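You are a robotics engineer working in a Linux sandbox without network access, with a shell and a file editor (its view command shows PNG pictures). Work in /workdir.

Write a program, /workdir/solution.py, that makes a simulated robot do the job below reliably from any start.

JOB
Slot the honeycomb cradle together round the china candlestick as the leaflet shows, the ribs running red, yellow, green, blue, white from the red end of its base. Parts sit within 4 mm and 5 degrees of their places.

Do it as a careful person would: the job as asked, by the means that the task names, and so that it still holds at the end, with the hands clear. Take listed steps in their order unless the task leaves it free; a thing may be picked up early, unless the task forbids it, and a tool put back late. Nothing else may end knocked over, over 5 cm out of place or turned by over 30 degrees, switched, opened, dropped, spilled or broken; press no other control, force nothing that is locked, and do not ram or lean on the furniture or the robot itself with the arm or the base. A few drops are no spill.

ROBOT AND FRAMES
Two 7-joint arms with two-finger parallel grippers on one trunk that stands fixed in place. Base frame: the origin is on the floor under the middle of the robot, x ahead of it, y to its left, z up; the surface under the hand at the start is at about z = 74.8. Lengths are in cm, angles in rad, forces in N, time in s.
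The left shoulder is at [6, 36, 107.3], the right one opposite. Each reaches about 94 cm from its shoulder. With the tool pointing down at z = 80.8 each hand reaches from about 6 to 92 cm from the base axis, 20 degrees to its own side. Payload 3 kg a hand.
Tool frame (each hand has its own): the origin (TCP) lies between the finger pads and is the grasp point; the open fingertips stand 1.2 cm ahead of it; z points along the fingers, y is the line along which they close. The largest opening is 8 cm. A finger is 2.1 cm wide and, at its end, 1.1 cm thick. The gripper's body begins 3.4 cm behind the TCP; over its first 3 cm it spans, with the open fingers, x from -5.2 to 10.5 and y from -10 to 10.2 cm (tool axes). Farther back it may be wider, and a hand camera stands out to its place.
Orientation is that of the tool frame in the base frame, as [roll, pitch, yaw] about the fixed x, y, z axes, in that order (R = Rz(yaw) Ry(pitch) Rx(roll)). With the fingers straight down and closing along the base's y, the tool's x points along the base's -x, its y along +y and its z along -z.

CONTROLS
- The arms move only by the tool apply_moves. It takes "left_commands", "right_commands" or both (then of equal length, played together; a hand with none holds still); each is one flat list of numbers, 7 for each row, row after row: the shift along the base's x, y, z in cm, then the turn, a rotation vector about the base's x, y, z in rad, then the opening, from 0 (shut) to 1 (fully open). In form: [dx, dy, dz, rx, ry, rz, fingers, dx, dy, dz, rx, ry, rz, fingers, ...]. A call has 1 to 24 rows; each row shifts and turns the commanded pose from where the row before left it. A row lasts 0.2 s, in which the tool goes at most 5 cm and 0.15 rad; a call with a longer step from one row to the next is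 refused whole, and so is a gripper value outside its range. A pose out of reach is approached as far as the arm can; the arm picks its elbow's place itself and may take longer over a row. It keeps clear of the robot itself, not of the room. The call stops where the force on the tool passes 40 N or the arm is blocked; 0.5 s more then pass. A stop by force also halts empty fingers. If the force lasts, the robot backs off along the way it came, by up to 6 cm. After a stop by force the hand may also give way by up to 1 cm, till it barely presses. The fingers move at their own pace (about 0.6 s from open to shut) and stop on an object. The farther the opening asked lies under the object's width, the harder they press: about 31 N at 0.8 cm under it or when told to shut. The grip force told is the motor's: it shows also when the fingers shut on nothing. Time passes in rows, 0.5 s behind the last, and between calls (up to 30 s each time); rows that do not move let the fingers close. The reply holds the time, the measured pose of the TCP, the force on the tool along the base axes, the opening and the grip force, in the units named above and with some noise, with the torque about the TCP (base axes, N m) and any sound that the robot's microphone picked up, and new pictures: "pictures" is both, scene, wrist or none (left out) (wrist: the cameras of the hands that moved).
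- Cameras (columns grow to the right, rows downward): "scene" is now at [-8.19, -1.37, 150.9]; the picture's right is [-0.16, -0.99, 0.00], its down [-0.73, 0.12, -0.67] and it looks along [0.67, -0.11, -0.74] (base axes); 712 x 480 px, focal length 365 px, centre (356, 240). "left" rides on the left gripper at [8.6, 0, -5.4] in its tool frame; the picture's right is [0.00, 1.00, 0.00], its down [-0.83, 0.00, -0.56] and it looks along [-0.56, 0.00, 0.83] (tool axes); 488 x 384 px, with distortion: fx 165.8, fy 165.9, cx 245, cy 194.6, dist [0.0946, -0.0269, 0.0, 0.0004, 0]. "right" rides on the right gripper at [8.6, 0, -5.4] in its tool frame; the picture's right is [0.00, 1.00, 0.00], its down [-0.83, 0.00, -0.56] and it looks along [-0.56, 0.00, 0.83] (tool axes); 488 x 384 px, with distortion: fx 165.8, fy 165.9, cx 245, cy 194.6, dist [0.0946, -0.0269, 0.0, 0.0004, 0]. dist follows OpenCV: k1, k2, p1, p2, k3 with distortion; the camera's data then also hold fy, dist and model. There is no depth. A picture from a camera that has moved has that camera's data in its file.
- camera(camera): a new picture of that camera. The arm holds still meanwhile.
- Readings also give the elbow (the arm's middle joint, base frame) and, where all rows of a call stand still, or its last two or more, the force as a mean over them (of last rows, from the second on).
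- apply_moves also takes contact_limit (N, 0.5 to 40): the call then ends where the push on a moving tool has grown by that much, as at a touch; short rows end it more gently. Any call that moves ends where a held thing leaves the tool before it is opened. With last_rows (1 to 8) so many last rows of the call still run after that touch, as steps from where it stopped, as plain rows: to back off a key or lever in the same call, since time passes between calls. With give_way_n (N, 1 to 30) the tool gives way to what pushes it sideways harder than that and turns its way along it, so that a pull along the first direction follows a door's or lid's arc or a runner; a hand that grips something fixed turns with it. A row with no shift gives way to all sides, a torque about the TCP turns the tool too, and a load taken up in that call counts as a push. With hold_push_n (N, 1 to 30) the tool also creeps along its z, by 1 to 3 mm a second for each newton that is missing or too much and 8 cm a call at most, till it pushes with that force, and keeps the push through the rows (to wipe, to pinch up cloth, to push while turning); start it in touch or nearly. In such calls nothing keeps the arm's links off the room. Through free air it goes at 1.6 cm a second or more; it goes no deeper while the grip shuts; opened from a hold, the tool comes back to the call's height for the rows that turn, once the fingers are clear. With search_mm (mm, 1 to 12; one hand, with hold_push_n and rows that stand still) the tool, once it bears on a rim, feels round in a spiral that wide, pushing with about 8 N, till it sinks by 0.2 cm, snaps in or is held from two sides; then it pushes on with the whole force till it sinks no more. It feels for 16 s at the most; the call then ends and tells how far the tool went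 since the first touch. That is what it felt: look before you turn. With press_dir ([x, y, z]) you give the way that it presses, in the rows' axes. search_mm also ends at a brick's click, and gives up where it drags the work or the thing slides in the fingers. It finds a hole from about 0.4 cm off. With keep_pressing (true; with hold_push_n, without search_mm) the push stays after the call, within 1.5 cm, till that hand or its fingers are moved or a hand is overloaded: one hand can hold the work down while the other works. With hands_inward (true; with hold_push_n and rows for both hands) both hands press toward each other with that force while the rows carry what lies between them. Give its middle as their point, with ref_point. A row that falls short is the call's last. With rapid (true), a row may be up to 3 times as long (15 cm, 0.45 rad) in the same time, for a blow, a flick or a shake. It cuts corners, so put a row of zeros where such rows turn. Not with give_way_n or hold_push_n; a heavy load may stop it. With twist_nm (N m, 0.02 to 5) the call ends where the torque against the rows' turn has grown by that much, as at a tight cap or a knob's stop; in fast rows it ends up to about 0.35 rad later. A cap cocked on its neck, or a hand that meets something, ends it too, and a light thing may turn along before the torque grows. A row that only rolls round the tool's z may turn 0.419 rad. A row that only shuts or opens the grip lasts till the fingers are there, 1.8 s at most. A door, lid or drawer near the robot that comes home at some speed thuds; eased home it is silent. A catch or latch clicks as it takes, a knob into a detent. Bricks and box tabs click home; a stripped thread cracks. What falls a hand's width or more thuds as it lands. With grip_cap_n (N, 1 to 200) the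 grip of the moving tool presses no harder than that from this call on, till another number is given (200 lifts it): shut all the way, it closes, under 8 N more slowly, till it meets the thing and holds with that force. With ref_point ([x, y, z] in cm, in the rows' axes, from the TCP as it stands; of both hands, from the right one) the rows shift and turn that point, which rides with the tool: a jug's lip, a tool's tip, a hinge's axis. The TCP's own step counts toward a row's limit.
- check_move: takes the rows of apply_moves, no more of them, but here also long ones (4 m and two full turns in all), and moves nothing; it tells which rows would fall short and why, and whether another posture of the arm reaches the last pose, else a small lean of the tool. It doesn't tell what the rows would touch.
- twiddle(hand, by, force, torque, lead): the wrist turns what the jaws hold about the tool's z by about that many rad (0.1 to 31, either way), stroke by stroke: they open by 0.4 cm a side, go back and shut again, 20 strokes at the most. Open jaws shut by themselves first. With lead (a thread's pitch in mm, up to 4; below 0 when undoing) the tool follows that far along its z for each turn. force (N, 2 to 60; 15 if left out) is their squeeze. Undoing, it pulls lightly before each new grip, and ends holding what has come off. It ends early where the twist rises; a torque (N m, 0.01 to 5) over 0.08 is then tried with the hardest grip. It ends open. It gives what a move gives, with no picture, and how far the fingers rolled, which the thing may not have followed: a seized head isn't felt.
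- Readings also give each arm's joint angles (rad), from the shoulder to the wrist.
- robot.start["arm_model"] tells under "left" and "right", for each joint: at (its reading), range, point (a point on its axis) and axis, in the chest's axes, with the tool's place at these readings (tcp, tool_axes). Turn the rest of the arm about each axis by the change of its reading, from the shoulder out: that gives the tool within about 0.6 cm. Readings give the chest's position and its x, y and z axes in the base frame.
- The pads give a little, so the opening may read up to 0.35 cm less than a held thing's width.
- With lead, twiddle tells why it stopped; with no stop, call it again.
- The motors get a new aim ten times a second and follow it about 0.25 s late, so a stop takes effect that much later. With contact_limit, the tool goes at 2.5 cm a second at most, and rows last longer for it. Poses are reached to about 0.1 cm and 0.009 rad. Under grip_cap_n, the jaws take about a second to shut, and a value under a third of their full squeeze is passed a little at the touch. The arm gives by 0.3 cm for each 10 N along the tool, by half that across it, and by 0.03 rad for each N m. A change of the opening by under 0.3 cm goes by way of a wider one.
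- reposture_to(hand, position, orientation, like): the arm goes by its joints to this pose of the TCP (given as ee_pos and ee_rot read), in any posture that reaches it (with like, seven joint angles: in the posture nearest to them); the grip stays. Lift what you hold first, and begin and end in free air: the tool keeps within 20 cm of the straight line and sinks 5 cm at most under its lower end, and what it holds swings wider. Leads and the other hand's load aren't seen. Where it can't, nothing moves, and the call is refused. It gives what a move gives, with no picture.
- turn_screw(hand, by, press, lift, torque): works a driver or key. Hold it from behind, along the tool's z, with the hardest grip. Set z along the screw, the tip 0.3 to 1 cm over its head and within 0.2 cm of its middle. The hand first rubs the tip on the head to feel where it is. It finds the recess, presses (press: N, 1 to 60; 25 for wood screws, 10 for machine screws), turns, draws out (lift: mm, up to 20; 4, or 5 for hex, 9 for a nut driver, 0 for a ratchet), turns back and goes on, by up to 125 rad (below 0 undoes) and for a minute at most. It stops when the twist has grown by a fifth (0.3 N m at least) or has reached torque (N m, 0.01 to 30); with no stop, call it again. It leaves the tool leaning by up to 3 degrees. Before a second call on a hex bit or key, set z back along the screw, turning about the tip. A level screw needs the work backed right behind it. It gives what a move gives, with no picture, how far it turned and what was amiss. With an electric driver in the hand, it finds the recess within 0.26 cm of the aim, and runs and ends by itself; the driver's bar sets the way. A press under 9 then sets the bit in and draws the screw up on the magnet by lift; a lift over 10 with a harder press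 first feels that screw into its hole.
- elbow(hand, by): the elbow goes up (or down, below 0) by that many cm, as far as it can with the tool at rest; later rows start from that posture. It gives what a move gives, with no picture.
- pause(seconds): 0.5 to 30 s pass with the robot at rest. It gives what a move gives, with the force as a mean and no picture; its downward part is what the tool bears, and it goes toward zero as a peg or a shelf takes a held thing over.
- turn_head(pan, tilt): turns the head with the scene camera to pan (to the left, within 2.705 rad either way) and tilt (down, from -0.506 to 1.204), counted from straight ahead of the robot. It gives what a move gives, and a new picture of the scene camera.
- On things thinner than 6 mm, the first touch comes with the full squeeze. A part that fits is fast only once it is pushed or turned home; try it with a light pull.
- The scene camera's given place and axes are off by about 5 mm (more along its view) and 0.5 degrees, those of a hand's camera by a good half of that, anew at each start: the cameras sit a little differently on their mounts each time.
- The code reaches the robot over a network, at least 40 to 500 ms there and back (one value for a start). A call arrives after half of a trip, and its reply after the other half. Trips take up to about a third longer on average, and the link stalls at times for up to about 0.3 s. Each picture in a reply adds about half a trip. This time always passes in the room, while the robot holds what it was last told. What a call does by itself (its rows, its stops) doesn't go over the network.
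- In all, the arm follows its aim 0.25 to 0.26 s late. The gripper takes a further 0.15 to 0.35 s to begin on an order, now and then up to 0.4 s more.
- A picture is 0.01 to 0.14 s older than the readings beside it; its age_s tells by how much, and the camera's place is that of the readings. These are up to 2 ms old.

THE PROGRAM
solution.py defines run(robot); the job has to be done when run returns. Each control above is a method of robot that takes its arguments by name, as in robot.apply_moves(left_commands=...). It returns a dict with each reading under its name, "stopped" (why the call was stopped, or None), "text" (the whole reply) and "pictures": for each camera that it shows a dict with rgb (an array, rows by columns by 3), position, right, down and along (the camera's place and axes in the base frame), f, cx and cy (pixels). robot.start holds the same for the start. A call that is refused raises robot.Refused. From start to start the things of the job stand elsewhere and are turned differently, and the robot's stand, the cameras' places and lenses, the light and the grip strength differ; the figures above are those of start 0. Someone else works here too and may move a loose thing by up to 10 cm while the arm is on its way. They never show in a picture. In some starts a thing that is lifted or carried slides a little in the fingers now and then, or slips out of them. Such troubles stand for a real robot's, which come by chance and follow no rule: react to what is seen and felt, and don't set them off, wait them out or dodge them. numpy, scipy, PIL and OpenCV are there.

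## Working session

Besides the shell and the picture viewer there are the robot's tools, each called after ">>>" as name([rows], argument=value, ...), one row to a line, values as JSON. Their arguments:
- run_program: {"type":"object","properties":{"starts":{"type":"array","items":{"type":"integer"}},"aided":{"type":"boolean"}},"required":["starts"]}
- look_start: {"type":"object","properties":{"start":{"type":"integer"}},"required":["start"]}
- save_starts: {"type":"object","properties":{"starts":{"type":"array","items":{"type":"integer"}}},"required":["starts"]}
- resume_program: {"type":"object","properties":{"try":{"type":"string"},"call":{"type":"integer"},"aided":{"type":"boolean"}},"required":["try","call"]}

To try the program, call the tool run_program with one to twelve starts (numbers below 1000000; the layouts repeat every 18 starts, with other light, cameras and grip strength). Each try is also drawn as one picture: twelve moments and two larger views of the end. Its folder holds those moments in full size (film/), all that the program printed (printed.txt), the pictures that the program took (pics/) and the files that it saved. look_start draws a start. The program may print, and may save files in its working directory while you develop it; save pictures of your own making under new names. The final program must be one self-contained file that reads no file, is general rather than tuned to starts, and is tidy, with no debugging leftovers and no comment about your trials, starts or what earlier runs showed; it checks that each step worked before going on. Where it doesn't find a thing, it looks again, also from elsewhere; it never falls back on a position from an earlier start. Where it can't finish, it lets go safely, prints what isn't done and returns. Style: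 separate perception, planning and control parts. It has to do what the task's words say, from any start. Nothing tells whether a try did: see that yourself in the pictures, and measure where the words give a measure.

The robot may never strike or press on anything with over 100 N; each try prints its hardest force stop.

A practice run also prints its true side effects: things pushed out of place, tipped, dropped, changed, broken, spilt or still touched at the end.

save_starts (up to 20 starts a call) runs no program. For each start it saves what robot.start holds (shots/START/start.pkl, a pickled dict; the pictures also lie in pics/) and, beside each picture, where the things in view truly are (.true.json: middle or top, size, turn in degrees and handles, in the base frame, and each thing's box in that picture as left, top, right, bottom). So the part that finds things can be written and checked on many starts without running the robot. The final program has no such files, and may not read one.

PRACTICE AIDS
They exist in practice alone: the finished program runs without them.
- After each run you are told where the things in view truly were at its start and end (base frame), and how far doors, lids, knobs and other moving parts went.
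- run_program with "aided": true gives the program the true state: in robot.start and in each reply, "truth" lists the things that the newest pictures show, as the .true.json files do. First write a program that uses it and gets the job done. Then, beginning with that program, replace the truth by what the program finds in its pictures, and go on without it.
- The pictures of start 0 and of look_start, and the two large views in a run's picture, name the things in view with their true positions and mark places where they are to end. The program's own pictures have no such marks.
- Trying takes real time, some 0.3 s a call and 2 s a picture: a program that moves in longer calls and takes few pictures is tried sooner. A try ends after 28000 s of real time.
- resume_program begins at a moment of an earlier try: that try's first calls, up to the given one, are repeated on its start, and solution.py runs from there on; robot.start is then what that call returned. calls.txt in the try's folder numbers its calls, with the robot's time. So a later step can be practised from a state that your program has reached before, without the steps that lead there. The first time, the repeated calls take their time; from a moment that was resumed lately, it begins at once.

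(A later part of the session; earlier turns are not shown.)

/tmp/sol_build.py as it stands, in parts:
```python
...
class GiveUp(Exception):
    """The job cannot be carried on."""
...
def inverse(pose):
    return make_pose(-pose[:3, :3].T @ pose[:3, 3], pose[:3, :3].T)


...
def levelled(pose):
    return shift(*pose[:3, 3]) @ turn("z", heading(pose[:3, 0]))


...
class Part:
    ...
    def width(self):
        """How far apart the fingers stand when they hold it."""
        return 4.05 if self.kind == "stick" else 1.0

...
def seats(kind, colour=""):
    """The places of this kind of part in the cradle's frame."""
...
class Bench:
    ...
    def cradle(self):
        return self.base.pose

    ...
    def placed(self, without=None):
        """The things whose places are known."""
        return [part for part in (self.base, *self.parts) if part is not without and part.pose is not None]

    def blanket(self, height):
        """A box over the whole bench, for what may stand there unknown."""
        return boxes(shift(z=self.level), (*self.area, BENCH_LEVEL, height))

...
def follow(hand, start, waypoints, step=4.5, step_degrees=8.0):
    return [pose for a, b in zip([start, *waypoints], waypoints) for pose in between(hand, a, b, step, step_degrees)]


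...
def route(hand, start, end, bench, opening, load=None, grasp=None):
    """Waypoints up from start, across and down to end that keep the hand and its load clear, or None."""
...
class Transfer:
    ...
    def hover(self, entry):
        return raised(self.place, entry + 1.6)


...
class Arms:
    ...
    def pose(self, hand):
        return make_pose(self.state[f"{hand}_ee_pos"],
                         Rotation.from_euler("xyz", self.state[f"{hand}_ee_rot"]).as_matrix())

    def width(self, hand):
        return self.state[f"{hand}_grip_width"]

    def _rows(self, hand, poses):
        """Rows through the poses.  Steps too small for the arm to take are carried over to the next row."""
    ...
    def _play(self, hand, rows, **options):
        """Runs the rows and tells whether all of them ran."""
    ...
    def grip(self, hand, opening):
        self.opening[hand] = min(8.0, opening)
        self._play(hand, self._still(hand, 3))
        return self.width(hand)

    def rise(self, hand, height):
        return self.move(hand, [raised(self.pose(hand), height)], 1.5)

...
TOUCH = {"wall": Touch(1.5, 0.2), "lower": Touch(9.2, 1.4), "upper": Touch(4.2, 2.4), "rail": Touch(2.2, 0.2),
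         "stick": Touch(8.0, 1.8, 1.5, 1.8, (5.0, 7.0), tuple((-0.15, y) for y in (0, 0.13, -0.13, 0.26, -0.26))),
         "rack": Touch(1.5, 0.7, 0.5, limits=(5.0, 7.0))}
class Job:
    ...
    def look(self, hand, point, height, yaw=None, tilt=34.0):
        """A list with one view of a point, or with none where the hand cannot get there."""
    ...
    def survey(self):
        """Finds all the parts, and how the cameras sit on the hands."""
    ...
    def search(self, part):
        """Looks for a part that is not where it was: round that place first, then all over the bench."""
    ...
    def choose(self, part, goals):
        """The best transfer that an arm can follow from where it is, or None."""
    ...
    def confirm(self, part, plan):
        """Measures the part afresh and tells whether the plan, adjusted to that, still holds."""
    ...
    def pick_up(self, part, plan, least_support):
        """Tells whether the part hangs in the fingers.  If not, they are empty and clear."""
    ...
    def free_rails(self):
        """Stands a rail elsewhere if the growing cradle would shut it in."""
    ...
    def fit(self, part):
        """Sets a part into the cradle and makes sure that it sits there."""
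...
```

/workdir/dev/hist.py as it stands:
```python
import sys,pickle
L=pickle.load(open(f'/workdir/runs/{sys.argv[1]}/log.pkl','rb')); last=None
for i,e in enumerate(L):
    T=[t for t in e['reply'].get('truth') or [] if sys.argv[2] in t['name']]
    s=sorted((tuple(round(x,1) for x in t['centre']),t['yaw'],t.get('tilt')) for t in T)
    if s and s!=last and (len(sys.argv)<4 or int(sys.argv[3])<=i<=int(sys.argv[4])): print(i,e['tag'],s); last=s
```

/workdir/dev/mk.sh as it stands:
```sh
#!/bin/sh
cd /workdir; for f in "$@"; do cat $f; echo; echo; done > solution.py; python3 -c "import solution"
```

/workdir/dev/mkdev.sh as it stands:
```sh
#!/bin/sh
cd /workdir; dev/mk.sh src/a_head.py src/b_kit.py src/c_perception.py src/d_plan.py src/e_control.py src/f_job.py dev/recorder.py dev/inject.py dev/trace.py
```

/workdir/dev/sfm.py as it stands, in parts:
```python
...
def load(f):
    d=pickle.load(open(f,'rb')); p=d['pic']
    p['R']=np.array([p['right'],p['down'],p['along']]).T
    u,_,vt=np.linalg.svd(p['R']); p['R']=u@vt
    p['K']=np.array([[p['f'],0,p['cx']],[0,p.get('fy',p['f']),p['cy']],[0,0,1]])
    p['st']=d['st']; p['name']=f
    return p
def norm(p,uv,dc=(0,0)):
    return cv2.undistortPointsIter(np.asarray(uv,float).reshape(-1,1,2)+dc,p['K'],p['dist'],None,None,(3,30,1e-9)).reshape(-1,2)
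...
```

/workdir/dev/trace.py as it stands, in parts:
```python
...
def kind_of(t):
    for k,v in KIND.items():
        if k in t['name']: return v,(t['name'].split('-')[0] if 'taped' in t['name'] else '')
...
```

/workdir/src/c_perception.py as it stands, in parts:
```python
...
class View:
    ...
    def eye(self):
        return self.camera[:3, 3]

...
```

```bash
cd /workdir; sed -n '/fit \[.white lower/,$p' runs/015_start64/dev.txt | cut -c1-260 | head -70
```

```text
===== fit ['white lower rib']
   plan left at [7.25 0.   4.2 ] z [-0.47  0.   -0.88] yaw 0 -180 lean [-0.04  0.  ] [0.36 0.07] cost 8.0 stretch 65.3 52.9 bend 1.36 0.14
  #263 413.4 l look_closely n24 [61.34, 12.58, 88.68] F [-0.5, 1.2, -0.1] [-0.02, 0.02, 0.0] w 8.0 0.0 q [-0.4  0.6  0.8  2.  -0.6  0.8  0.4] 
  #264 416.8 l look_closely n14 [66.06, 27.71, 84.58] F [0.19, 0.11, 0.15] [0.0, -0.02, 0.01] w 8.0 0.0 q [-0.5  0.9  0.7  1.5 -0.2  1.4  0.7] 
  #267 420.1 l look_closely n11 [66.13, 31.34, 84.62] F [0.13, 0.12, -0.03] [0.01, -0.02, -0.03] w 8.0 0.0 q [-0.3  0.9  0.7  1.4 -0.7  1.6 -0. ] 
   remeasure 0.2 0
   prepared white lower rib true off [-0.05 -0.02 -0.08] yaw 0.0 0.2 tilt 0 
  #270 424.1 l pick_up n7 [68.82, 29.01, 82.1] F [0.8, 0.3, -0.9] [0.02, -0.04, -0.04] w 1.88 0.0 q [-0.4  1.   0.7  1.3 -0.4  1.5  0.3] 
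  #271 425.2 l pick_up n3 [68.82, 29.09, 81.97] F [-0.16, 0.3, 0.2] [0.01, -0.04, -0.03] w 1.88 0.1 q [-0.4  1.   0.7  1.3 -0.4  1.5  0.3] 
   still 0.2
  #274 428.6 l pick_up n8 [68.83, 29.08, 79.1] F [0.6, 0.4, 0.3] [0.03, 0.02, 0.02] w 1.88 0.2 q [-0.4  1.1  0.7  1.3 -0.5  1.4  0.3] 
  #275 430.2 l pick_up n3 [68.83, 29.07, 79.1] F [-0.23, -0.06, -0.18] [0.01, -0.02, -0.02] w 0.92 26.4 q [-0.4  1.1  0.7  1.3 -0.5  1.4  0.3] 
  #276 432.0 l pick_up n6 [68.83, 29.07, 81.61] F [-0.6, -0.7, -0.4] [-0.02, -0.01, 0.0] w 0.92 26.3 q [-0.4  1.   0.7  1.3 -0.5  1.5  0.3] 
  #278 438.1 l deliver n24 [57.7, -3.51, 93.4] F [-0.8, 1.9, 0.2] [0.11, 0.05, 0.26] w 1.02 26.4 q [-0.2  0.7  1.1  1.9 -1.3  1.1 -1.2] 
  #279 439.5 l deliver n5 [56.05, -8.47, 93.19] F [-0.3, -1.4, -0.2] [0.09, -0.02, 0.0] w 0.0 20.4 q [-0.2  0.8  1.1  1.9 -1.4  1.  -1.5] stopped in row 5 (left hand): the held thing left the tool; the commanded pose is now the measured one
  #280 441.1 l let_go n3 [56.14, -8.35, 93.08] F [-0.06, -0.07, 0.08] [-0.02, -0.02, 0.01] w 1.01 0.0 q [-0.2  0.8  1.1  1.9 -1.4  1.  -1.5] 
  #281 443.4 l let_go n9 [56.06, -8.31, 104.79] F [0.9, -0.4, -0.6] [0.01, 0.01, 0.01] w 1.01 0.1 q [-0.3  0.7  1.3  1.9 -1.2  1.1 -1.7] 
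===== search ['white lower rib']
  #283 450.1 l park n24 [37.01, 44.5, 117.0] F [0.1, -0.2, 0.2] [0.05, -0.01, 0.01] w 7.98 0.0 q [-2.3  1.1  2.5  2.4 -0.6  1.7  0.4] 
  #284 451.0 l park n2 [37.04, 44.49, 117.0] F [-0.03, -0.18, 0.15] [0.03, 0.04, -0.03] w 7.98 0.0 q [-2.3  1.1  2.5  2.4 -0.6  1.7  0.4] 
  #286 454.8 r search n14 [61.17, -15.57, 90.09] F [0.47, 0.51, -0.51] [-0.01, 0.02, -0.01] w 7.99 0.0 q [-0.4  0.9  0.9  1.5 -0.4  1.6  0.6] 
  #289 457.1 r search n7 [61.56, -1.3, 90.21] F [0.12, 0.7, -0.01] [-0.02, 0.01, 0.01] w 7.99 0.0 q [-0.   1.1  0.8  1.1 -0.4  1.7  0.7] 
  #292 460.4 r search n11 [72.39, -6.8, 90.05] F [0.69, 0.0, -0.21] [-0.03, 0.02, -0.04] w 7.99 0.1 q [-0.3  1.   0.8  1.3 -0.1  1.2  1.4] 
  #295 462.9 r search n7 [72.33, -20.82, 90.04] F [-0.12, -0.55, -0.18] [0.01, -0.01, 0.02] w 7.99 0.2 q [-0.5  0.9  0.8  1.4 -0.1  1.2  1.2] 
  #298 465.1 r search n6 [66.29, -13.64, 90.08] F [-0.39, 0.5, 0.12] [-0.01, 0.02, 0.0] w 7.99 0.1 q [-0.5  0.8  0.9  1.7 -0.   1.   1.3] 
   remeasure 0.05 -13
   remeasure 0.06 12
   remeasure 0.02 0
   remeasure 0.01 0
   remeasure 0.02 0
   remeasure 0.01 0
  #301 478.4 r park n15 [36.99, -43.39, 117.02] F [-0.73, -0.23, 0.41] [0.01, 0.0, 0.01] w 7.99 0.0 q [-0.8 -0.9  0.4  2.5  0.3  1.5 -0.6] 
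  #303 482.5 l search n17 [68.08, 28.65, 89.13] F [0.1, 0.21, 0.15] [-0.02, 0.02, -0.02] w 7.98 0.1 q [-0.6  0.9  0.9  1.5 -0.6  1.5  0.5] 
  #306 484.8 l search n6 [67.42, 22.66, 93.99] F [0.09, -0.56, 0.15] [-0.03, 0.0, 0.03] w 7.98 0.2 q [-0.7  0.7  1.1  1.8 -0.7  1.   0.7] 
  #309 487.2 l search n7 [77.21, 10.63, 94.93] F [0.87, -0.09, 0.06] [0.0, -0.02, 0.01] w 7.98 0.1 q [-0.2  1.   1.   1.2 -0.8  1.3  0.2] 
  #312 490.2 l search n9 [64.62, -2.93, 91.57] F [-0.11, -0.45, -0.21] [0.01, -0.01, 0.0] w 7.98 0.0 q [-0.   1.   1.   1.3 -0.9  1.4 -0.2] 
  #315 494.2 l search n14 [61.2, 20.61, 87.04] F [-0.01, 0.44, -0.43] [0.03, 0.01, 0.01] w 7.98 0.0 q [-0.4  0.8  1.   1.9 -1.2  1.5 -0.5] 
  #318 497.2 l search n9 [68.66, 20.86, 91.27] F [0.3, -0.14, 0.1] [-0.03, 0.02, 0.01] w 7.98 0.0 q [-0.7  0.8  1.1  1.9 -1.3  1.1 -1.3] 
  #321 499.7 l search n6 [77.87, 25.36, 91.17] F [0.59, 0.3, 0.45] [0.01, -0.01, 0.01] w 7.98 0.0 q [-0.6  0.9  1.   1.7 -1.6  1.  -1.5] 
  #324 502.5 l search n8 [73.54, 17.52, 92.05] F [0.16, -0.05, 0.0] [0.04, -0.04, 0.03] w 7.98 0.0 q [-0.7  1.   1.2  1.8 -1.4  0.9 -2.1] 
  #327 505.3 l search n7 [72.59, 1.48, 92.15] F [0.07, -0.41, 0.18] [0.02, -0.01, -0.01] w 7.98 0.2 q [-0.3  1.   1.1  1.5 -1.4  1.1 -1.8] 
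  #330 507.6 l search n6 [59.86, 2.53, 89.68] F [-0.71, 0.04, -0.34] [-0.01, -0.01, 0.02] w 7.98 0.1 q [-0.4  0.9  1.2  1.9 -1.2  1.1 -1.4] 
  #333 513.0 l park n22 [37.05, 44.57, 116.97] F [0.1, 0.61, 0.53] [-0.01, 0.01, -0.02] w 7.98 0.1 q [-2.3  1.1  2.5  2.4 -0.6  1.7  0.4] 
  #335 516.3 r search n13 [68.01, -27.43, 89.19] F [0.7, -0.03, -0.45] [0.01, 0.01, 0.02] w 7.99 0.0 q [-0.5  0.8  0.8  1.5 -0.5  1.4  0.4] 
  #338 518.7 r search n6 [67.46, -21.47, 93.98] F [-0.17, 0.34, 0.21] [-0.02, -0.03, -0.01] w 7.99 0.1 q [-0.6  0.6  0.9  1.9 -0.5  1.   0.6] 
  #341 521.3 r search n7 [77.29, -9.52, 95.0] F [0.25, -0.27, 0.49] [0.01, 0.01, 0.01] w 7.99 0.0 q [-0.1  1.   0.8  1.1 -0.7  1.3  0.1] 
  #344 524.3 r search n9 [64.48, 4.02, 91.51] F [-0.56, 0.54, 0.2] [-0.03, 0.02, 0.01] w 7.99 0.1 q [ 0.1  1.   0.9  1.3 -0.8  1.4 -0.2] 
  #347 528.3 r search n14 [61.28, -19.73, 87.12] F [0.03, -0.31, -0.2] [0.01, 0.0, 0.01] w 7.99 0.1 q [-0.3  0.7  0.9  1.9 -1.   1.4 -0.5] 
  #350 531.3 r search n9 [68.56, -19.54, 91.18] F [-0.05, -0.07, 0.08] [0.02, -0.01, 0.01] w 7.99 0.0 q [-0.6  0.7  1.   1.9 -1.2  1.  -1.3] 
  #353 533.7 r search n6 [77.92, -24.36, 91.06] F [0.77, -0.13, -0.16] [0.0, 0.01, -0.03] w 7.99 0.1 q [-0.5  0.8  0.9  1.7 -1.5  0.9 -1.5] 
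  #356 536.5 r search n8 [73.61, -16.4, 92.17] F [-0.31, 0.44, 0.05] [0.0, -0.03, 0.0] w 7.99 0.1 q [-0.6  0.9  1.1  1.8 -1.3  0.8 -2.1] 
  #359 539.0 r search n7 [72.51, -0.33, 92.11] F [0.31, 0.15, 0.28] [-0.01, -0.01, 0.0] w 7.99 0.1 q [-0.2  1.   1.   1.5 -1.3  1.  -1.8] 
  #362 541.4 r search n6 [59.92, -1.45, 89.63] F [-0.99, 0.15, -0.4] [0.02, 0.0, 0.04] w 7.99 0.0 q [-0.3  0.8  1.1  1.8 -1.1  1.1 -1.4] 
   remeasure 0.03 13
   remeasure 0.03 -11
   remeasure 0.02 0
   remeasure 0.02 0
   remeasure 0.02 -13
   remeasure 0.03 0
  #365 562.1 r park n22 [36.96, -43.35, 116.93] F [-0.16, -0.18, 0.06] [0.01, 0.0, 0.01] w 7.99 0.1 q [-2.4  1.1  2.5  2.5 -0.5  1.6  0.4] 
  #367 567.5 l search n23 [74.93, 28.58, 89.06] F [0.46, 0.06, -0.49] [0.0, -0.03, 0.02] w 7.98 0.1 q [-2.6 -1.1  2.3  1.   0.7  1.7 -0.2] 
  #370 569.8 l search n6 [74.52, 22.58, 94.02] F [0.18, 0.0, 0.18] [0.0, 0.0, -0.03] w 7.98 0.1 q [-2.2 -0.9  2.2  1.5  0.7  1.2 -0.2] 
  #373 575.5 l search n22 [81.41, 8.85, 93.58] F [0.69, -0.4, -0.37] [0.01, 0.0, -0.02] w 7.98 0.0 q [-2.4 -1.1  2.4  1.   0.5  1.2 -2.4] 
  #376 578.6 l search n10 [69.6, -2.99, 91.52] F [-0.1, -0.05, -0.01] [0.0, 0.0, 0.01] w 7.98 0.1 q [-2.  -1.1  2.3  1.2  0.6  1.3 -1.4] 
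  #379 581.6 l search n9 [68.37, 20.68, 87.11] F [0.28, 0.48, -0.19] [-0.01, 0.0, 0.0] w 7.98 0.1 q [-1.9 -1.1  2.1  1.7  0.4  1.1 -1.4] 
  #382 584.4 l search n9 [75.5, 20.76, 91.13] F [0.11, -0.03, -0.3] [-0.01, 0.02, 0.0] w 7.98 0.0 q [-2.1 -0.8  2.3  1.7  0.4  0.7 -2.3] 
  #385 586.7 l search n6 [84.93, 25.49, 91.1] F [0.9, 0.0, 0.0] [0.01, 0.01, 0.0] w 7.98 0.0 q [-2.4 -1.   2.4  1.5  0.4  0.5 -2.5] 
  #388 589.4 l search n8 [80.5, 17.47, 92.12] F [-0.32, -0.31, -0.17] [0.02, 0.01, 0.02] w 7.98 0.0 q [-2.4 -0.8  2.5  1.6  0.6  0.6 -3.2] 
  #391 591.8 l search n7 [79.55, 1.47, 92.09] F [0.23, -0.4, 0.0] [0.0, 0.02, -0.01] w 7.98 0.0 q [-2.2 -1.   2.4  1.2  0.5  0.8 -2.7] 
  #394 594.2 l search n6 [66.9, 2.57, 89.7] F [-1.0, 0.39, -0.29] [-0.02, 0.01, 0.03] w 7.98 0.0 q [-1.9 -0.8  2.3  1.7  0.6  0.9 -2.4] 
```

View /workdir/runs/015_start64/film.png

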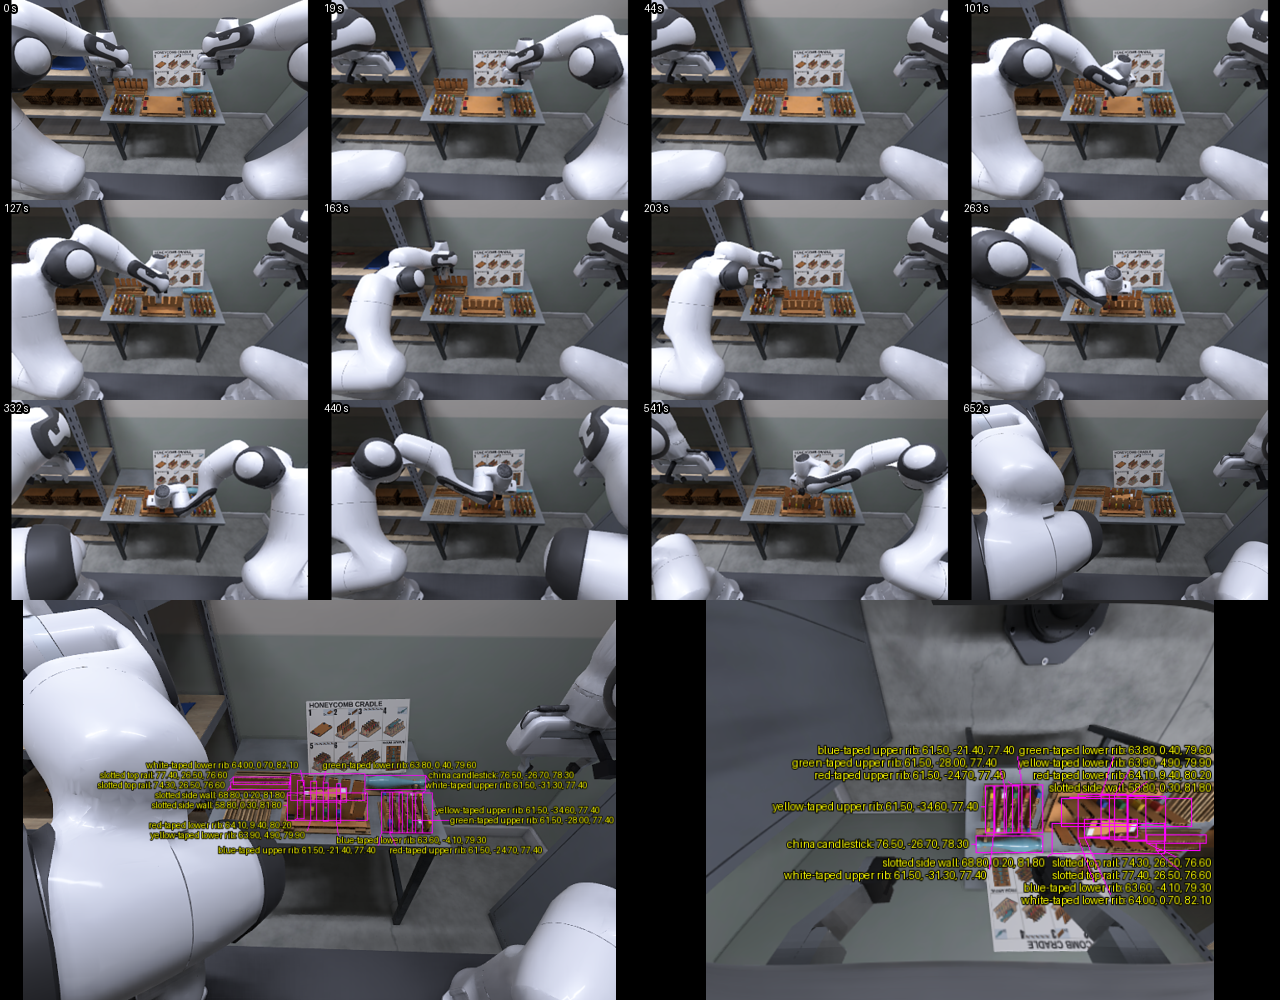

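```bash
cd /workdir; python3 dev/hist.py 015_start64 "white-taped lower" 255 300; python3 dev/hist.py 015_start64 "side wall" 255 300;python3 dev/hist.py 015_start64 "cradle base" 200 300; python3 - <<'EOF'
import pickle,numpy as np
from scipy.spatial.transform import Rotation
np.set_printoptions(suppress=True,precision=2,linewidth=200)
L=pickle.load(open('/workdir/runs/015_start64/log.pkl','rb'))
p=np.array(L[276]['reply']['left_ee_pos'])
for i in (278,279):
    rows=np.reshape(L[i]['args']['left_commands'],(-1,7))
    for r in rows:
        p=p+r[:3]; print(i,p,np.degrees(r[3:6]))
    print(L[i]['reply']['text'])
EOF
grep -n -B8 -A3 "held thing left" runs/010_start20/dev.txt | cut -c1-250;  grep -B12 "held thing left" runs/010_start20/dev.txt | grep plan;  grep -B12 -A2 "held thing left" runs/013_start38/dev.txt | cut -c1-250
```

```text
255 look_closely [((61.5, 29.0, 77.3), 0.0, 0)]
275 pick_up [((61.5, 29.0, 77.3), 0.0, 1)]
276 pick_up [((61.5, 29.1, 79.8), 0.0, 1)]
278 deliver [((62.2, 0.3, 87.3), -142.0, 33)]
279 deliver [((64.0, 0.7, 82.1), -91.0, 79)]
255 look_closely [((58.3, 0.5, 80.9), -90.0, 0), ((68.3, 0.5, 80.9), -90.0, 0)]
278 deliver [((58.4, 0.3, 81.2), -90.0, 1), ((68.6, 0.2, 81.6), -90.0, 5)]
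279 deliver [((58.8, 0.3, 81.8), -92.0, 4), ((68.8, 0.2, 81.8), -92.0, 4)]
200 look_closely [((63.4, 0.6, 76.3), -90.0, 0)]
251 lower [((63.3, 0.6, 76.3), -90.0, 0)]
253 let_go [((63.4, 0.6, 76.3), -90.0, 0)]
278 deliver [((63.4, 0.4, 76.3), -90.0, 0)]
278 [68.83 29.07 84.55] [-0.  0. -0.]
278 [68.83 29.07 87.5 ] [-0.  0. -0.]
278 [68.83 29.07 90.44] [-0.  0. -0.]
278 [68.83 29.07 93.38] [-0.  0. -0.]
278 [68.28 27.44 93.38] [ 0.04 -0.02 -7.83]
278 [67.72 25.81 93.38] [ 0.03 -0.02 -7.83]
278 [67.17 24.18 93.38] [ 0.03 -0.03 -7.83]
278 [66.62 22.55 93.38] [ 0.03 -0.03 -7.83]
278 [66.06 20.92 93.38] [ 0.02 -0.04 -7.83]
278 [65.51 19.29 93.38] [ 0.02 -0.04 -7.83]
278 [64.95 17.66 93.38] [ 0.01 -0.04 -7.83]
278 [64.4  16.02 93.38] [ 0.01 -0.04 -7.83]
278 [63.85 14.39 93.38] [-0.   -0.04 -7.83]
278 [63.29 12.76 93.38] [-0.01 -0.04 -7.83]
278 [62.74 11.13 93.38] [-0.01 -0.04 -7.83]
278 [62.19  9.5  93.38] [-0.02 -0.04 -7.83]
278 [61.63  7.87 93.38] [-0.02 -0.03 -7.83]
278 [61.08  6.24 93.38] [-0.03 -0.03 -7.83]
278 [60.52  4.61 93.38] [-0.03 -0.03 -7.83]
278 [59.97  2.98 93.38] [-0.03 -0.02 -7.83]
278 [59.42  1.35 93.38] [-0.04 -0.02 -7.83]
278 [58.86 -0.28 93.38] [-0.04 -0.01 -7.83]
278 [58.31 -1.91 93.38] [-0.04 -0.01 -7.83]
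278 [57.76 -3.54 93.38] [-0.04 -0.   -7.83]
time_s: 438.1
left_ee_pos: [57.7, -3.51, 93.4]
left_ee_rot: [-3.14, -0.482, 0.416]
left_ft_force: [-0.8, 1.9, 0.2]
left_ft_torque: [0.11, 0.05, 0.26]
left_grip_width: 1.02
left_gripper_force: 26.4
left_joint angles: [-0.182, 0.73, 1.08, 1.881, -1.302, 1.122, -1.225]
left_elbow: [30.57, 33.14, 128.25]
right_ee_pos: [37.16, -43.52, 117.09]
right_ee_rot: [3.141, 0.0, -3.141]
right_ft_force: [-0.7, 0.0, -0.5]
right_ft_torque: [-0.02, -0.03, 0.01]
right_grip_width: 7.99
right_gripper_force: 0.0
right_joint angles: [-0.897, -0.881, 0.468, 2.48, 0.356, 1.494, -0.616]
right_elbow: [-3.31, -18.27, 133.32]
left joints allow a turn about the tool's z of: [2.443, -3.316]
chest position: [-0.01, 0.01, 107.29]
chest axes: [[1.0, 0.0, 0.0001], [0.0, 1.0, 0.0], [-0.0001, 0.0, 1.0]]
head pan, tilt: [0.026, 0.785]
279 [57.2  -5.17 93.38] [-0.04  0.   -7.83]
279 [56.65 -6.8  93.38] [-0.04  0.01 -7.83]
279 [56.09 -8.44 93.38] [-0.04  0.01 -7.83]
279 [56.09 -8.44 91.44] [ 0. -0. -0.]
279 [56.09 -8.44 91.44] [0. 0. 0.]
time_s: 439.5
left_ee_pos: [56.05, -8.47, 93.19]
left_ee_rot: [-3.137, -0.48, -0.002]
left_ft_force: [-0.3, -1.4, -0.2]
left_ft_torque: [0.09, -0.02, 0.0]
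left_grip_width: 0.0
left_gripper_force: 20.4
left_joint angles: [-0.185, 0.794, 1.127, 1.895, -1.417, 0.988, -1.515]
left_elbow: [31.81, 33.39, 126.88]
right_ee_pos: [37.19, -43.55, 117.08]
right_ee_rot: [3.141, 0.0, 3.14]
right_ft_force: [0.5, 0.3, 0.2]
right_ft_torque: [0.02, 0.04, 0.02]
right_grip_width: 7.99
right_gripper_force: 0.1
right_joint angles: [-0.897, -0.883, 0.466, 2.48, 0.356, 1.494, -0.616]
right_elbow: [-3.31, -18.27, 133.32]
left joints allow a turn about the tool's z of: [2.094, -3.665]
chest position: [0.03, -0.01, 107.29]
chest axes: [[1.0, -0.0001, -0.0003], [0.0001, 1.0, 0.0002], [0.0003, -0.0002, 1.0]]
head pan, tilt: [0.026, 0.785]
stopped in row 5 (left hand): the held thing left the tool; the commanded pose is now the measured one
195-   prepared white lower rib true off [-0.04 -0.05 -0.14] yaw 0.0 0.0 tilt 0 
196-  #259 451.9 l pick_up n7 [68.8, 19.19, 82.02] F [-0.1, 0.0, -1.2] [-0.02, -0.01, 0.02] w 1.8 0.1 q [ 0.2  0.9 -0.   1.2  0.1  1.4  0.2] 
197-  #260 453.2 l pick_up n3 [68.89, 18.98, 82.0] F [-0.1, -0.14, -0.17] [0.02, 0.0, -0.01] w 1.8 0.1 q [ 0.2  0.9 -0.   1.2  0.1  1.4  0.2] 
198-  #261 454.8 l pick_up n4 [68.68, 19.0, 82.06] F [0.0, -0.25, 0.29] [-0.01, 0.02, 0.01] w 1.8 0.0 q [ 0.2  0.9 -0.   1.2  0.1  1.4  0.2] 
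199-   still 0.21
200-  #264 458.6 l pick_up n6 [68.8, 19.07, 79.1] F [-0.9, 0.6, 0.1] [-0.01, 0.04, -0.03] w 1.8 0.0 q [ 0.2  1.  -0.   1.2  0.1  1.4  0.2] 
201-  #265 460.3 l pick_up n3 [68.8, 19.08, 79.1] F [-0.13, -0.05, -0.11] [0.0, -0.01, -0.02] w 0.94 26.9 q [ 0.2  1.  -0.   1.2  0.1  1.4  0.2] 
202-  #266 462.1 l pick_up n5 [68.81, 19.0, 81.65] F [0.4, 0.0, -0.4] [-0.01, 0.04, 0.02] w 0.94 27.0 q [ 0.2  0.9 -0.   1.2  0.1  1.4  0.2] 
203:  #268 466.7 l deliver n24 [64.66, 6.59, 93.35] F [-1.2, -0.6, -1.1] [0.03, -0.04, -0.07] w 0.0 20.9 q [ 0.5  0.8  0.1  1.3 -0.3  1.6 -0.4] stopped in row 13 (left hand): the held thing left the tool; the commanded pose is now the measured one
204-  #269 468.5 l let_go n3 [64.67, 6.75, 93.39] F [0.15, 0.05, 0.06] [-0.01, 0.01, -0.01] w 0.99 0.0 q [ 0.5  0.8  0.1  1.3 -0.3  1.6 -0.4] 
205-  #270 470.2 l let_go n5 [64.62, 6.7, 99.45] F [-0.5, -0.9, 0.0] [-0.03, 0.02, -0.01] w 0.99 0.1 q [ 0.5  0.7  0.1  1.2 -0.3  1.7 -0.4] 
206-===== search ['white lower rib']
   plan left at [2.6  0.   3.35] z [-0.  0. -1.] yaw -90 -90 lean [ 0.   -0.08] [0.3  0.03] cost 5.1 stretch 62.2 60.7 bend 0.75 0.87
  #553 1011.1 l look_closely n19 [75.62, 11.91, 83.03] F [-0.3, -0.1, 0.7] [0.06, -0.01, -0.03] w 8.0 0.1 q [ 0.1  1.   0.5  1.3 -1.1  1.2 -1.1] 
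  #556 1014.3 l look_closely n7 [67.37, 12.13, 85.58] F [-0.86, -0.24, 0.33] [0.02, 0.02, -0.02] w 8.0 0.0 q [-0.2  0.8  0.7  1.8 -0.8  0.9 -1.2] 
   remeasure 0.17 0
   prepared top rail true off [0.06 0.11 0.18] yaw -90.0 90.0 tilt 0 
  #559 1017.8 l pick_up n7 [74.26, 18.94, 80.88] F [0.0, -0.3, -0.5] [0.04, -0.03, -0.01] w 1.85 0.1 q [-0.3  0.9  0.6  1.5 -0.7  0.9 -1. ] 
  #560 1019.4 l pick_up n4 [74.38, 18.98, 80.89] F [-0.14, 0.05, 0.01] [-0.02, 0.02, -0.04] w 1.85 0.1 q [-0.2  0.9  0.6  1.5 -0.7  0.9 -1. ] 
  #561 1021.0 l pick_up n4 [74.38, 18.99, 80.9] F [-0.21, 0.1, 0.1] [-0.04, -0.02, 0.0] w 1.85 0.1 q [-0.3  0.9  0.6  1.5 -0.7  0.9 -1. ] 
   still 0.19
  #564 1024.8 l pick_up n8 [74.31, 18.96, 77.96] F [-0.1, 0.0, -0.2] [-0.01, -0.01, -0.01] w 1.85 0.0 q [-0.3  1.   0.6  1.5 -0.7  0.9 -1. ] 
  #565 1026.4 l pick_up n3 [74.3, 18.94, 77.96] F [-0.08, 0.08, -0.08] [0.0, -0.01, 0.01] w 0.91 36.3 q [-0.3  1.   0.6  1.5 -0.7  0.9 -1. ] 
  #566 1028.4 l pick_up n6 [74.31, 19.02, 80.5] F [0.2, 0.2, -1.1] [0.02, 0.0, 0.01] w 0.91 37.3 q [-0.3  1.   0.6  1.5 -0.7  0.9 -1. ] 
  #568 1031.6 l deliver n17 [73.47, 17.43, 93.43] F [-0.5, -1.8, 1.6] [0.13, -0.04, 0.02] w 0.01 25.3 q [-0.3  0.7  0.7  1.5 -0.5  1.1 -1. ] stopped in row 7 (left hand): the held thing left the tool; the commanded pose is now the measured one
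  #569 1033.3 l let_go n3 [73.57, 17.73, 93.33] F [0.07, 0.02, 0.05] [0.03, 0.0, 0.01] w 0.98 0.0 q [-0.3  0.7  0.7  1.5 -0.5  1.1 -1. ] 
  #570 1035.1 l let_go n5 [73.54, 17.75, 98.13] F [0.3, -0.2, -0.9] [0.03, 0.02, -0.01] w 0.98 0.0 q [-0.3  0.7  0.8  1.5 -0.5  1.1 -1. ] 
```

```bash
cd /workdir; cat > dev/t_heldstat.py <<'EOF'
import re,glob,sys,numpy as np,collections
np.set_printoptions(suppress=True,precision=2,linewidth=200)
rows=[]
for f in sorted(glob.glob('/workdir/runs/01[1-9]*/dev.txt')+glob.glob('/workdir/runs/02*/dev.txt')):
    plan=None; force=None
    for l in open(f):
        m=re.match(r'   plan (\w+) at \[(.*?)\] z \[(.*?)\] yaw (\S+) (\S+)',l)
        if m: plan=(m[1],np.array(m[2].split(),float),np.array(m[3].split(),float),int(m[5])-int(m[4]))
        m=re.search(r' deliver .* w (\S+) (\S+) q',l)
        if m: force=float(m[2]); w=float(m[1])
        m=re.match(r'   held (.*) true off \[(.*?)\] yaw (\S+) (\S+) tilt (\S+)',l)
        if m and plan: rows.append((f.split('/')[-2],m[1],plan,np.array(m[2].split(),float),float(m[5]) if m[5]!='None' else 0,force,w))
g=collections.defaultdict(list)
for r in rows:
    kind=' '.join(r[1].split()[-2:]); tilt=round(np.degrees(np.arcsin(abs(r[2][2][0]))))
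    g[kind,abs(r[2][1][0]),r[2][1][2],tilt].append(r)
for k in sorted(g):
    R=g[k]; off=np.array([np.linalg.norm(r[3]) for r in R]); t=np.array([r[4] for r in R])
    print(k,len(R),'off',np.percentile(off,[50,90,100]),'tilt',np.percentile(t,[50,90,100]),'spin',sorted({abs(r[2][3])//45*45 for r in R}))
for r in rows:
    if np.linalg.norm(r[3])>0.45 or (r[4]>3 and r[1]!='candlestick'): print(r[0],r[1],r[2][1],r[2][2],r[2][3],'off',r[3],'tilt',r[4],'F',r[5],r[6])
EOF
python3 dev/t_heldstat.py
```

```text
('candlestick', np.float64(1.3), np.float64(0.5), 0) 38 off [0.15 0.31 0.4 ] tilt [86. 89. 89.] spin [0]
('lower rib', np.float64(4.2), np.float64(4.75), 0) 4 off [0.16 0.19 0.2 ] tilt [0.5 1.  1. ] spin [0]
('lower rib', np.float64(7.25), np.float64(4.2), 28) 78 off [0.13 0.38 0.67] tilt [1.  2.3 5. ] spin [0, 180]
('lower rib', np.float64(7.25), np.float64(4.75), 28) 15 off [0.1  0.12 0.31] tilt [1. 1. 1.] spin [0, 180]
('lower rib', np.float64(7.25), np.float64(4.9), 28) 97 off [0.13 0.33 1.27] tilt [1. 2. 8.] spin [0, 180]
('lower rib', np.float64(7.25), np.float64(5.1), 28) 10 off [0.18 0.28 0.33] tilt [0.5 1.  1. ] spin [0]
('side wall', np.float64(2.25), np.float64(8.4), 0) 33 off [0.17 0.3  0.65] tilt [0. 1. 5.] spin [0]
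('side wall', np.float64(2.25), np.float64(8.95), 0) 39 off [0.17 0.27 0.32] tilt [0. 1. 2.] spin [0]
('side wall', np.float64(6.75), np.float64(8.4), 0) 11 off [0.32 0.42 0.58] tilt [0. 1. 2.] spin [0]
('top rail', np.float64(2.6), np.float64(2.8), 0) 42 off [0.24 0.34 0.41] tilt [0. 1. 4.] spin [0]
('top rail', np.float64(2.6), np.float64(3.35), 0) 25 off [0.2  0.45 4.83] tilt [1. 1. 6.] spin [0]
('top rail', np.float64(5.5), np.float64(2.8), 10) 3 off [0.22 0.32 0.35] tilt [0. 0. 0.] spin [0, 135]
('top rail', np.float64(5.5), np.float64(3.5), 10) 6 off [0.22 0.43 0.54] tilt [0. 1. 1.] spin [0, 45]
('top rail', np.float64(10.6), np.float64(3.35), 10) 1 off [0.38 0.38 0.38] tilt [1. 1. 1.] spin [0]
('top rail', np.float64(10.6), np.float64(3.35), 35) 2 off [0.15 0.17 0.17] tilt [0.5 0.9 1. ] spin [0]
('upper rib', np.float64(0.0), np.float64(4.4), 0) 44 off [0.16 0.24 0.33] tilt [1. 1. 1.] spin [0]
('upper rib', np.float64(0.0), np.float64(4.95), 0) 112 off [0.14 0.25 1.19] tilt [ 1.  1. 10.] spin [0]
('upper rib', np.float64(7.25), np.float64(4.4), 0) 4 off [0.21 0.27 0.29] tilt [0.5 1.  1. ] spin [0]
('upper rib', np.float64(7.25), np.float64(4.4), 10) 1 off [0.48 0.48 0.48] tilt [1. 1. 1.] spin [0]
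('upper rib', np.float64(7.25), np.float64(4.4), 22) 13 off [0.12 0.24 0.3 ] tilt [1. 1. 1.] spin [0]
('upper rib', np.float64(7.25), np.float64(4.95), 0) 18 off [0.24 0.35 0.47] tilt [1. 1. 5.] spin [0]
('upper rib', np.float64(7.25), np.float64(5.1), 10) 4 off [0.21 0.27 0.27] tilt [1. 1. 1.] spin [0]
('upper rib', np.float64(7.25), np.float64(5.3), 10) 1 off [0.33 0.33 0.33] tilt [1. 1. 1.] spin [0]
011_start23 red lower rib [7.25 0.   4.9 ] [-0.47  0.   -0.88] 0 off [ 0.2   0.04 -1.25] tilt 7.0 F 20.1 0.89
011_start26 white lower rib [7.25 0.   4.2 ] [-0.47  0.   -0.88] -180 off [-0.07 -0.01 -0.67] tilt 4.0 F 39.9 0.91
011_start29 green lower rib [-7.25  0.    4.2 ] [ 0.47  0.   -0.88] 0 off [-0.13  0.01 -0.34] tilt 4.0 F 42.0 0.91
011_start29 white lower rib [7.25 0.   4.2 ] [-0.47  0.   -0.88] 0 off [ 0.21  0.04 -0.5 ] tilt 3.0 F 41.9 0.9
011_start29 top rail [2.6 0.  2.8] [-0.  0. -1.] 0 off [-0.    0.08 -0.2 ] tilt 4.0 F 42.4 0.9
011_start33 white lower rib [7.25 0.   4.2 ] [-0.47  0.   -0.88] -180 off [-0.1  -0.01 -0.45] tilt 4.0 F 21.7 0.94
011_start33 blue upper rib [0.   0.   4.95] [ 0.  0. -1.] 0 off [-0.1   0.09 -1.18] tilt 2.0 F 22.3 0.92
011_start33 blue upper rib [0.   0.   4.95] [ 0.  0. -1.] 0 off [-0.14  0.17 -1.06] tilt 10.0 F 21.8 0.92
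012_start29 yellow lower rib [7.25 0.   4.9 ] [-0.47  0.   -0.88] 0 off [ 0.21 -0.03 -0.7 ] tilt 6.0 F 41.6 0.9
012_start29 red upper rib [0.   0.   4.95] [-0.  0. -1.] 0 off [ 0.02  0.03 -0.47] tilt 1.0 F 42.1 0.85
012_start33 side wall [2.25 0.   8.4 ] [-0.  0. -1.] 0 off [-0.04  0.16 -0.54] tilt 2.0 F 21.9 0.95
012_start33 white lower rib [7.25 0.   4.2 ] [-0.47  0.   -0.88] -180 off [-0.16 -0.01 -0.55] tilt 4.0 F 22.3 0.91
013_start37 blue upper rib [-7.25  0.    4.4 ] [ 0.17  0.   -0.98] 1 off [ 0.08 -0.06  0.47] tilt 1.0 F 42.2 0.9
013_start38 side wall [2.25 0.   8.4 ] [-0.  0. -1.] 0 off [ 0.    0.25 -0.6 ] tilt 5.0 F 37.2 0.9
013_start38 white lower rib [7.25 0.   4.2 ] [-0.47  0.   -0.88] -180 off [-0.07  0.01 -0.53] tilt 4.0 F 36.8 0.92
013_start42 blue lower rib [7.25 0.   4.9 ] [-0.47  0.   -0.88] -180 off [-0.1  -0.01 -0.79] tilt 2.0 F 26.7 0.87
013_start44 red lower rib [7.25 0.   4.9 ] [-0.47  0.   -0.88] 0 off [ 0.17  0.02 -1.08] tilt 5.0 F 31.9 0.87
013_start44 white lower rib [7.25 0.   4.2 ] [-0.47  0.   -0.88] -180 off [-0.07 -0.01 -0.53] tilt 3.0 F 32.3 0.9
013_start46 green lower rib [-7.25  0.    4.2 ] [ 0.47  0.   -0.88] 0 off [-0.1  -0.   -0.53] tilt 5.0 F 38.6 0.89
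013_start46 top rail [2.6  0.   3.35] [-0.  0. -1.] 0 off [-0.03  0.05 -0.47] tilt 6.0 F 38.5 0.93
013_start48 side wall [6.75 0.   8.4 ] [-0.  0. -1.] 0 off [-0.02 -0.04  0.58] tilt 0.0 F 27.0 0.96
013_start48 top rail [2.6  0.   3.35] [-0.  0. -1.] 0 off [-0.   -3.65  0.2 ] tilt 0.0 F 26.7 0.92
013_start48 top rail [2.6  0.   3.35] [-0.  0. -1.] 0 off [-0.04 -4.83  0.05] tilt 1.0 F 26.7 0.92
013_start48 top rail [5.5 0.  3.5] [-0.17  0.   -0.98] 0 off [ 0.02 -0.09  0.53] tilt 0.0 F 27.6 0.9
015_start49 blue upper rib [-7.25  0.    4.95] [ 0.  0. -1.] 0 off [-0.15  0.06 -0.44] tilt 5.0 F 38.9 0.89
015_start61 blue lower rib [-7.25  0.    4.9 ] [ 0.47  0.   -0.88] 0 off [-0.21 -0.03 -0.28] tilt 4.0 F 22.8 0.95
015_start66 yellow lower rib [-7.25  0.    4.9 ] [ 0.47  0.   -0.88] 0 off [-0.45  0.04 -0.9 ] tilt 8.0 F 20.9 0.94
015_start66 yellow upper rib [0.   0.   4.95] [ 0.  0. -1.] 0 off [ 0.28  0.01 -0.81] tilt 1.0 F 20.6 0.89
```

```bash
cd /workdir; cp -r src dev/src_v13; cat > dev/inject.py <<'EOF'
INJECTION='''
_rng=np.random.default_rng()
def _drop(self,part,rec):
    arms=self.arms
    taken=[o.pose for o in self.bench.parts if o.seated and o.kind==part.kind]
    goals=[p for p in [self.bench.cradle@s for s in seats(part.kind,part.colour)] if not any(np.allclose(p,q) for q in taken)]
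    plan=self.choose(part,goals)
    if plan is None or not self.confirm(part,plan) or not self.pick_up(part,plan,0.0): return
    hand=plan.hand; hover=plan.hover(TOUCH[part.kind].entry)
    way=route(hand,arms.pose(hand),hover,self.bench,arms.width(hand),part,plan.grasp)
    rows=arms._rows(hand,follow(hand,arms.pose(hand),way,3.0))
    k=int(_rng.integers(1,len(rows))); n=len(rows); rows=rows[:k+3]; w=arms.width(hand)+0.5
    for r in rows[k:]: r[6]=w/8
    arms.opening[hand]=w; arms._play(hand,rows); arms.grip(hand,w)
    last=arms.pose(hand)@inverse(plan.grasp); print('   DROP',part.name,k,'of',n,last[:3,3])
    self.bench.vacated.append(replace(part,pose=levelled(part.pose))); part.pose=None
    arms.rise(hand,8.0); old=self.bench.fixtures; self.bench.fixtures=old+[self.bench.blanket(13.0)]
    x,y,_=last[:3,3]; hand='left' if y>self.bench.cradle[1,3] else 'right'
    rec.tag='fallen'
    views=[v for dx,dy in ((-9,-8),(-9,8),(0,12),(7,8),(7,-8),(0,-12),(0,0)) for v in self.look(hand,np.array([x+dx,y+dy,self.bench.level]),27.0)]
    rec.tag=''
    self.bench.fixtures=old
    pp=lambda p:(p.kind,p.colour,None if p.pose is None else p.pose.copy(),p.seated)
    _falls.append((pp(part),last,[(v.index,v.hand,v.camera.copy(),v.tool.copy()) for v in views],[pp(o) for o in self.bench.placed()],self.bench.fixtures,[pp(o) for o in self.bench.vacated]))
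    pickle.dump(_falls,open('falls.pkl','wb'))
    print('   LANDED',[(t['name'],t['centre'],t['yaw'],t.get('tilt')) for t in rec.known if kind_of(t)==(part.kind,part.colour)][:2])
_falls=[]
def _assemble(self):
    rec=self.arms.robot
    self.survey(); self.free_rails()
    Job.inspect=lambda self,hand,part: np.eye(4)
    P=self.bench.parts
    P[:2]=sorted(P[:2],key=lambda p:p.pose[0,3]); P[-2:]=sorted(P[-2:],key=lambda p:p.pose[0,3])
    stage=int(_rng.choice([2,3,4,5,6,6,8,9,10,11,12,13]))
    for part in P[:stage]: self.fit(part)
    todo=[P[stage]]+([P[8+(stage+1)%5]] if stage<7 else [])+([P[13]] if stage<13 else [])
    for part in todo: _drop(self,part,rec)
    raise GiveUp("drops only")
Job.assemble=_assemble
'''
EOF
dev/mkdev.sh
```

```text
(no output)
```

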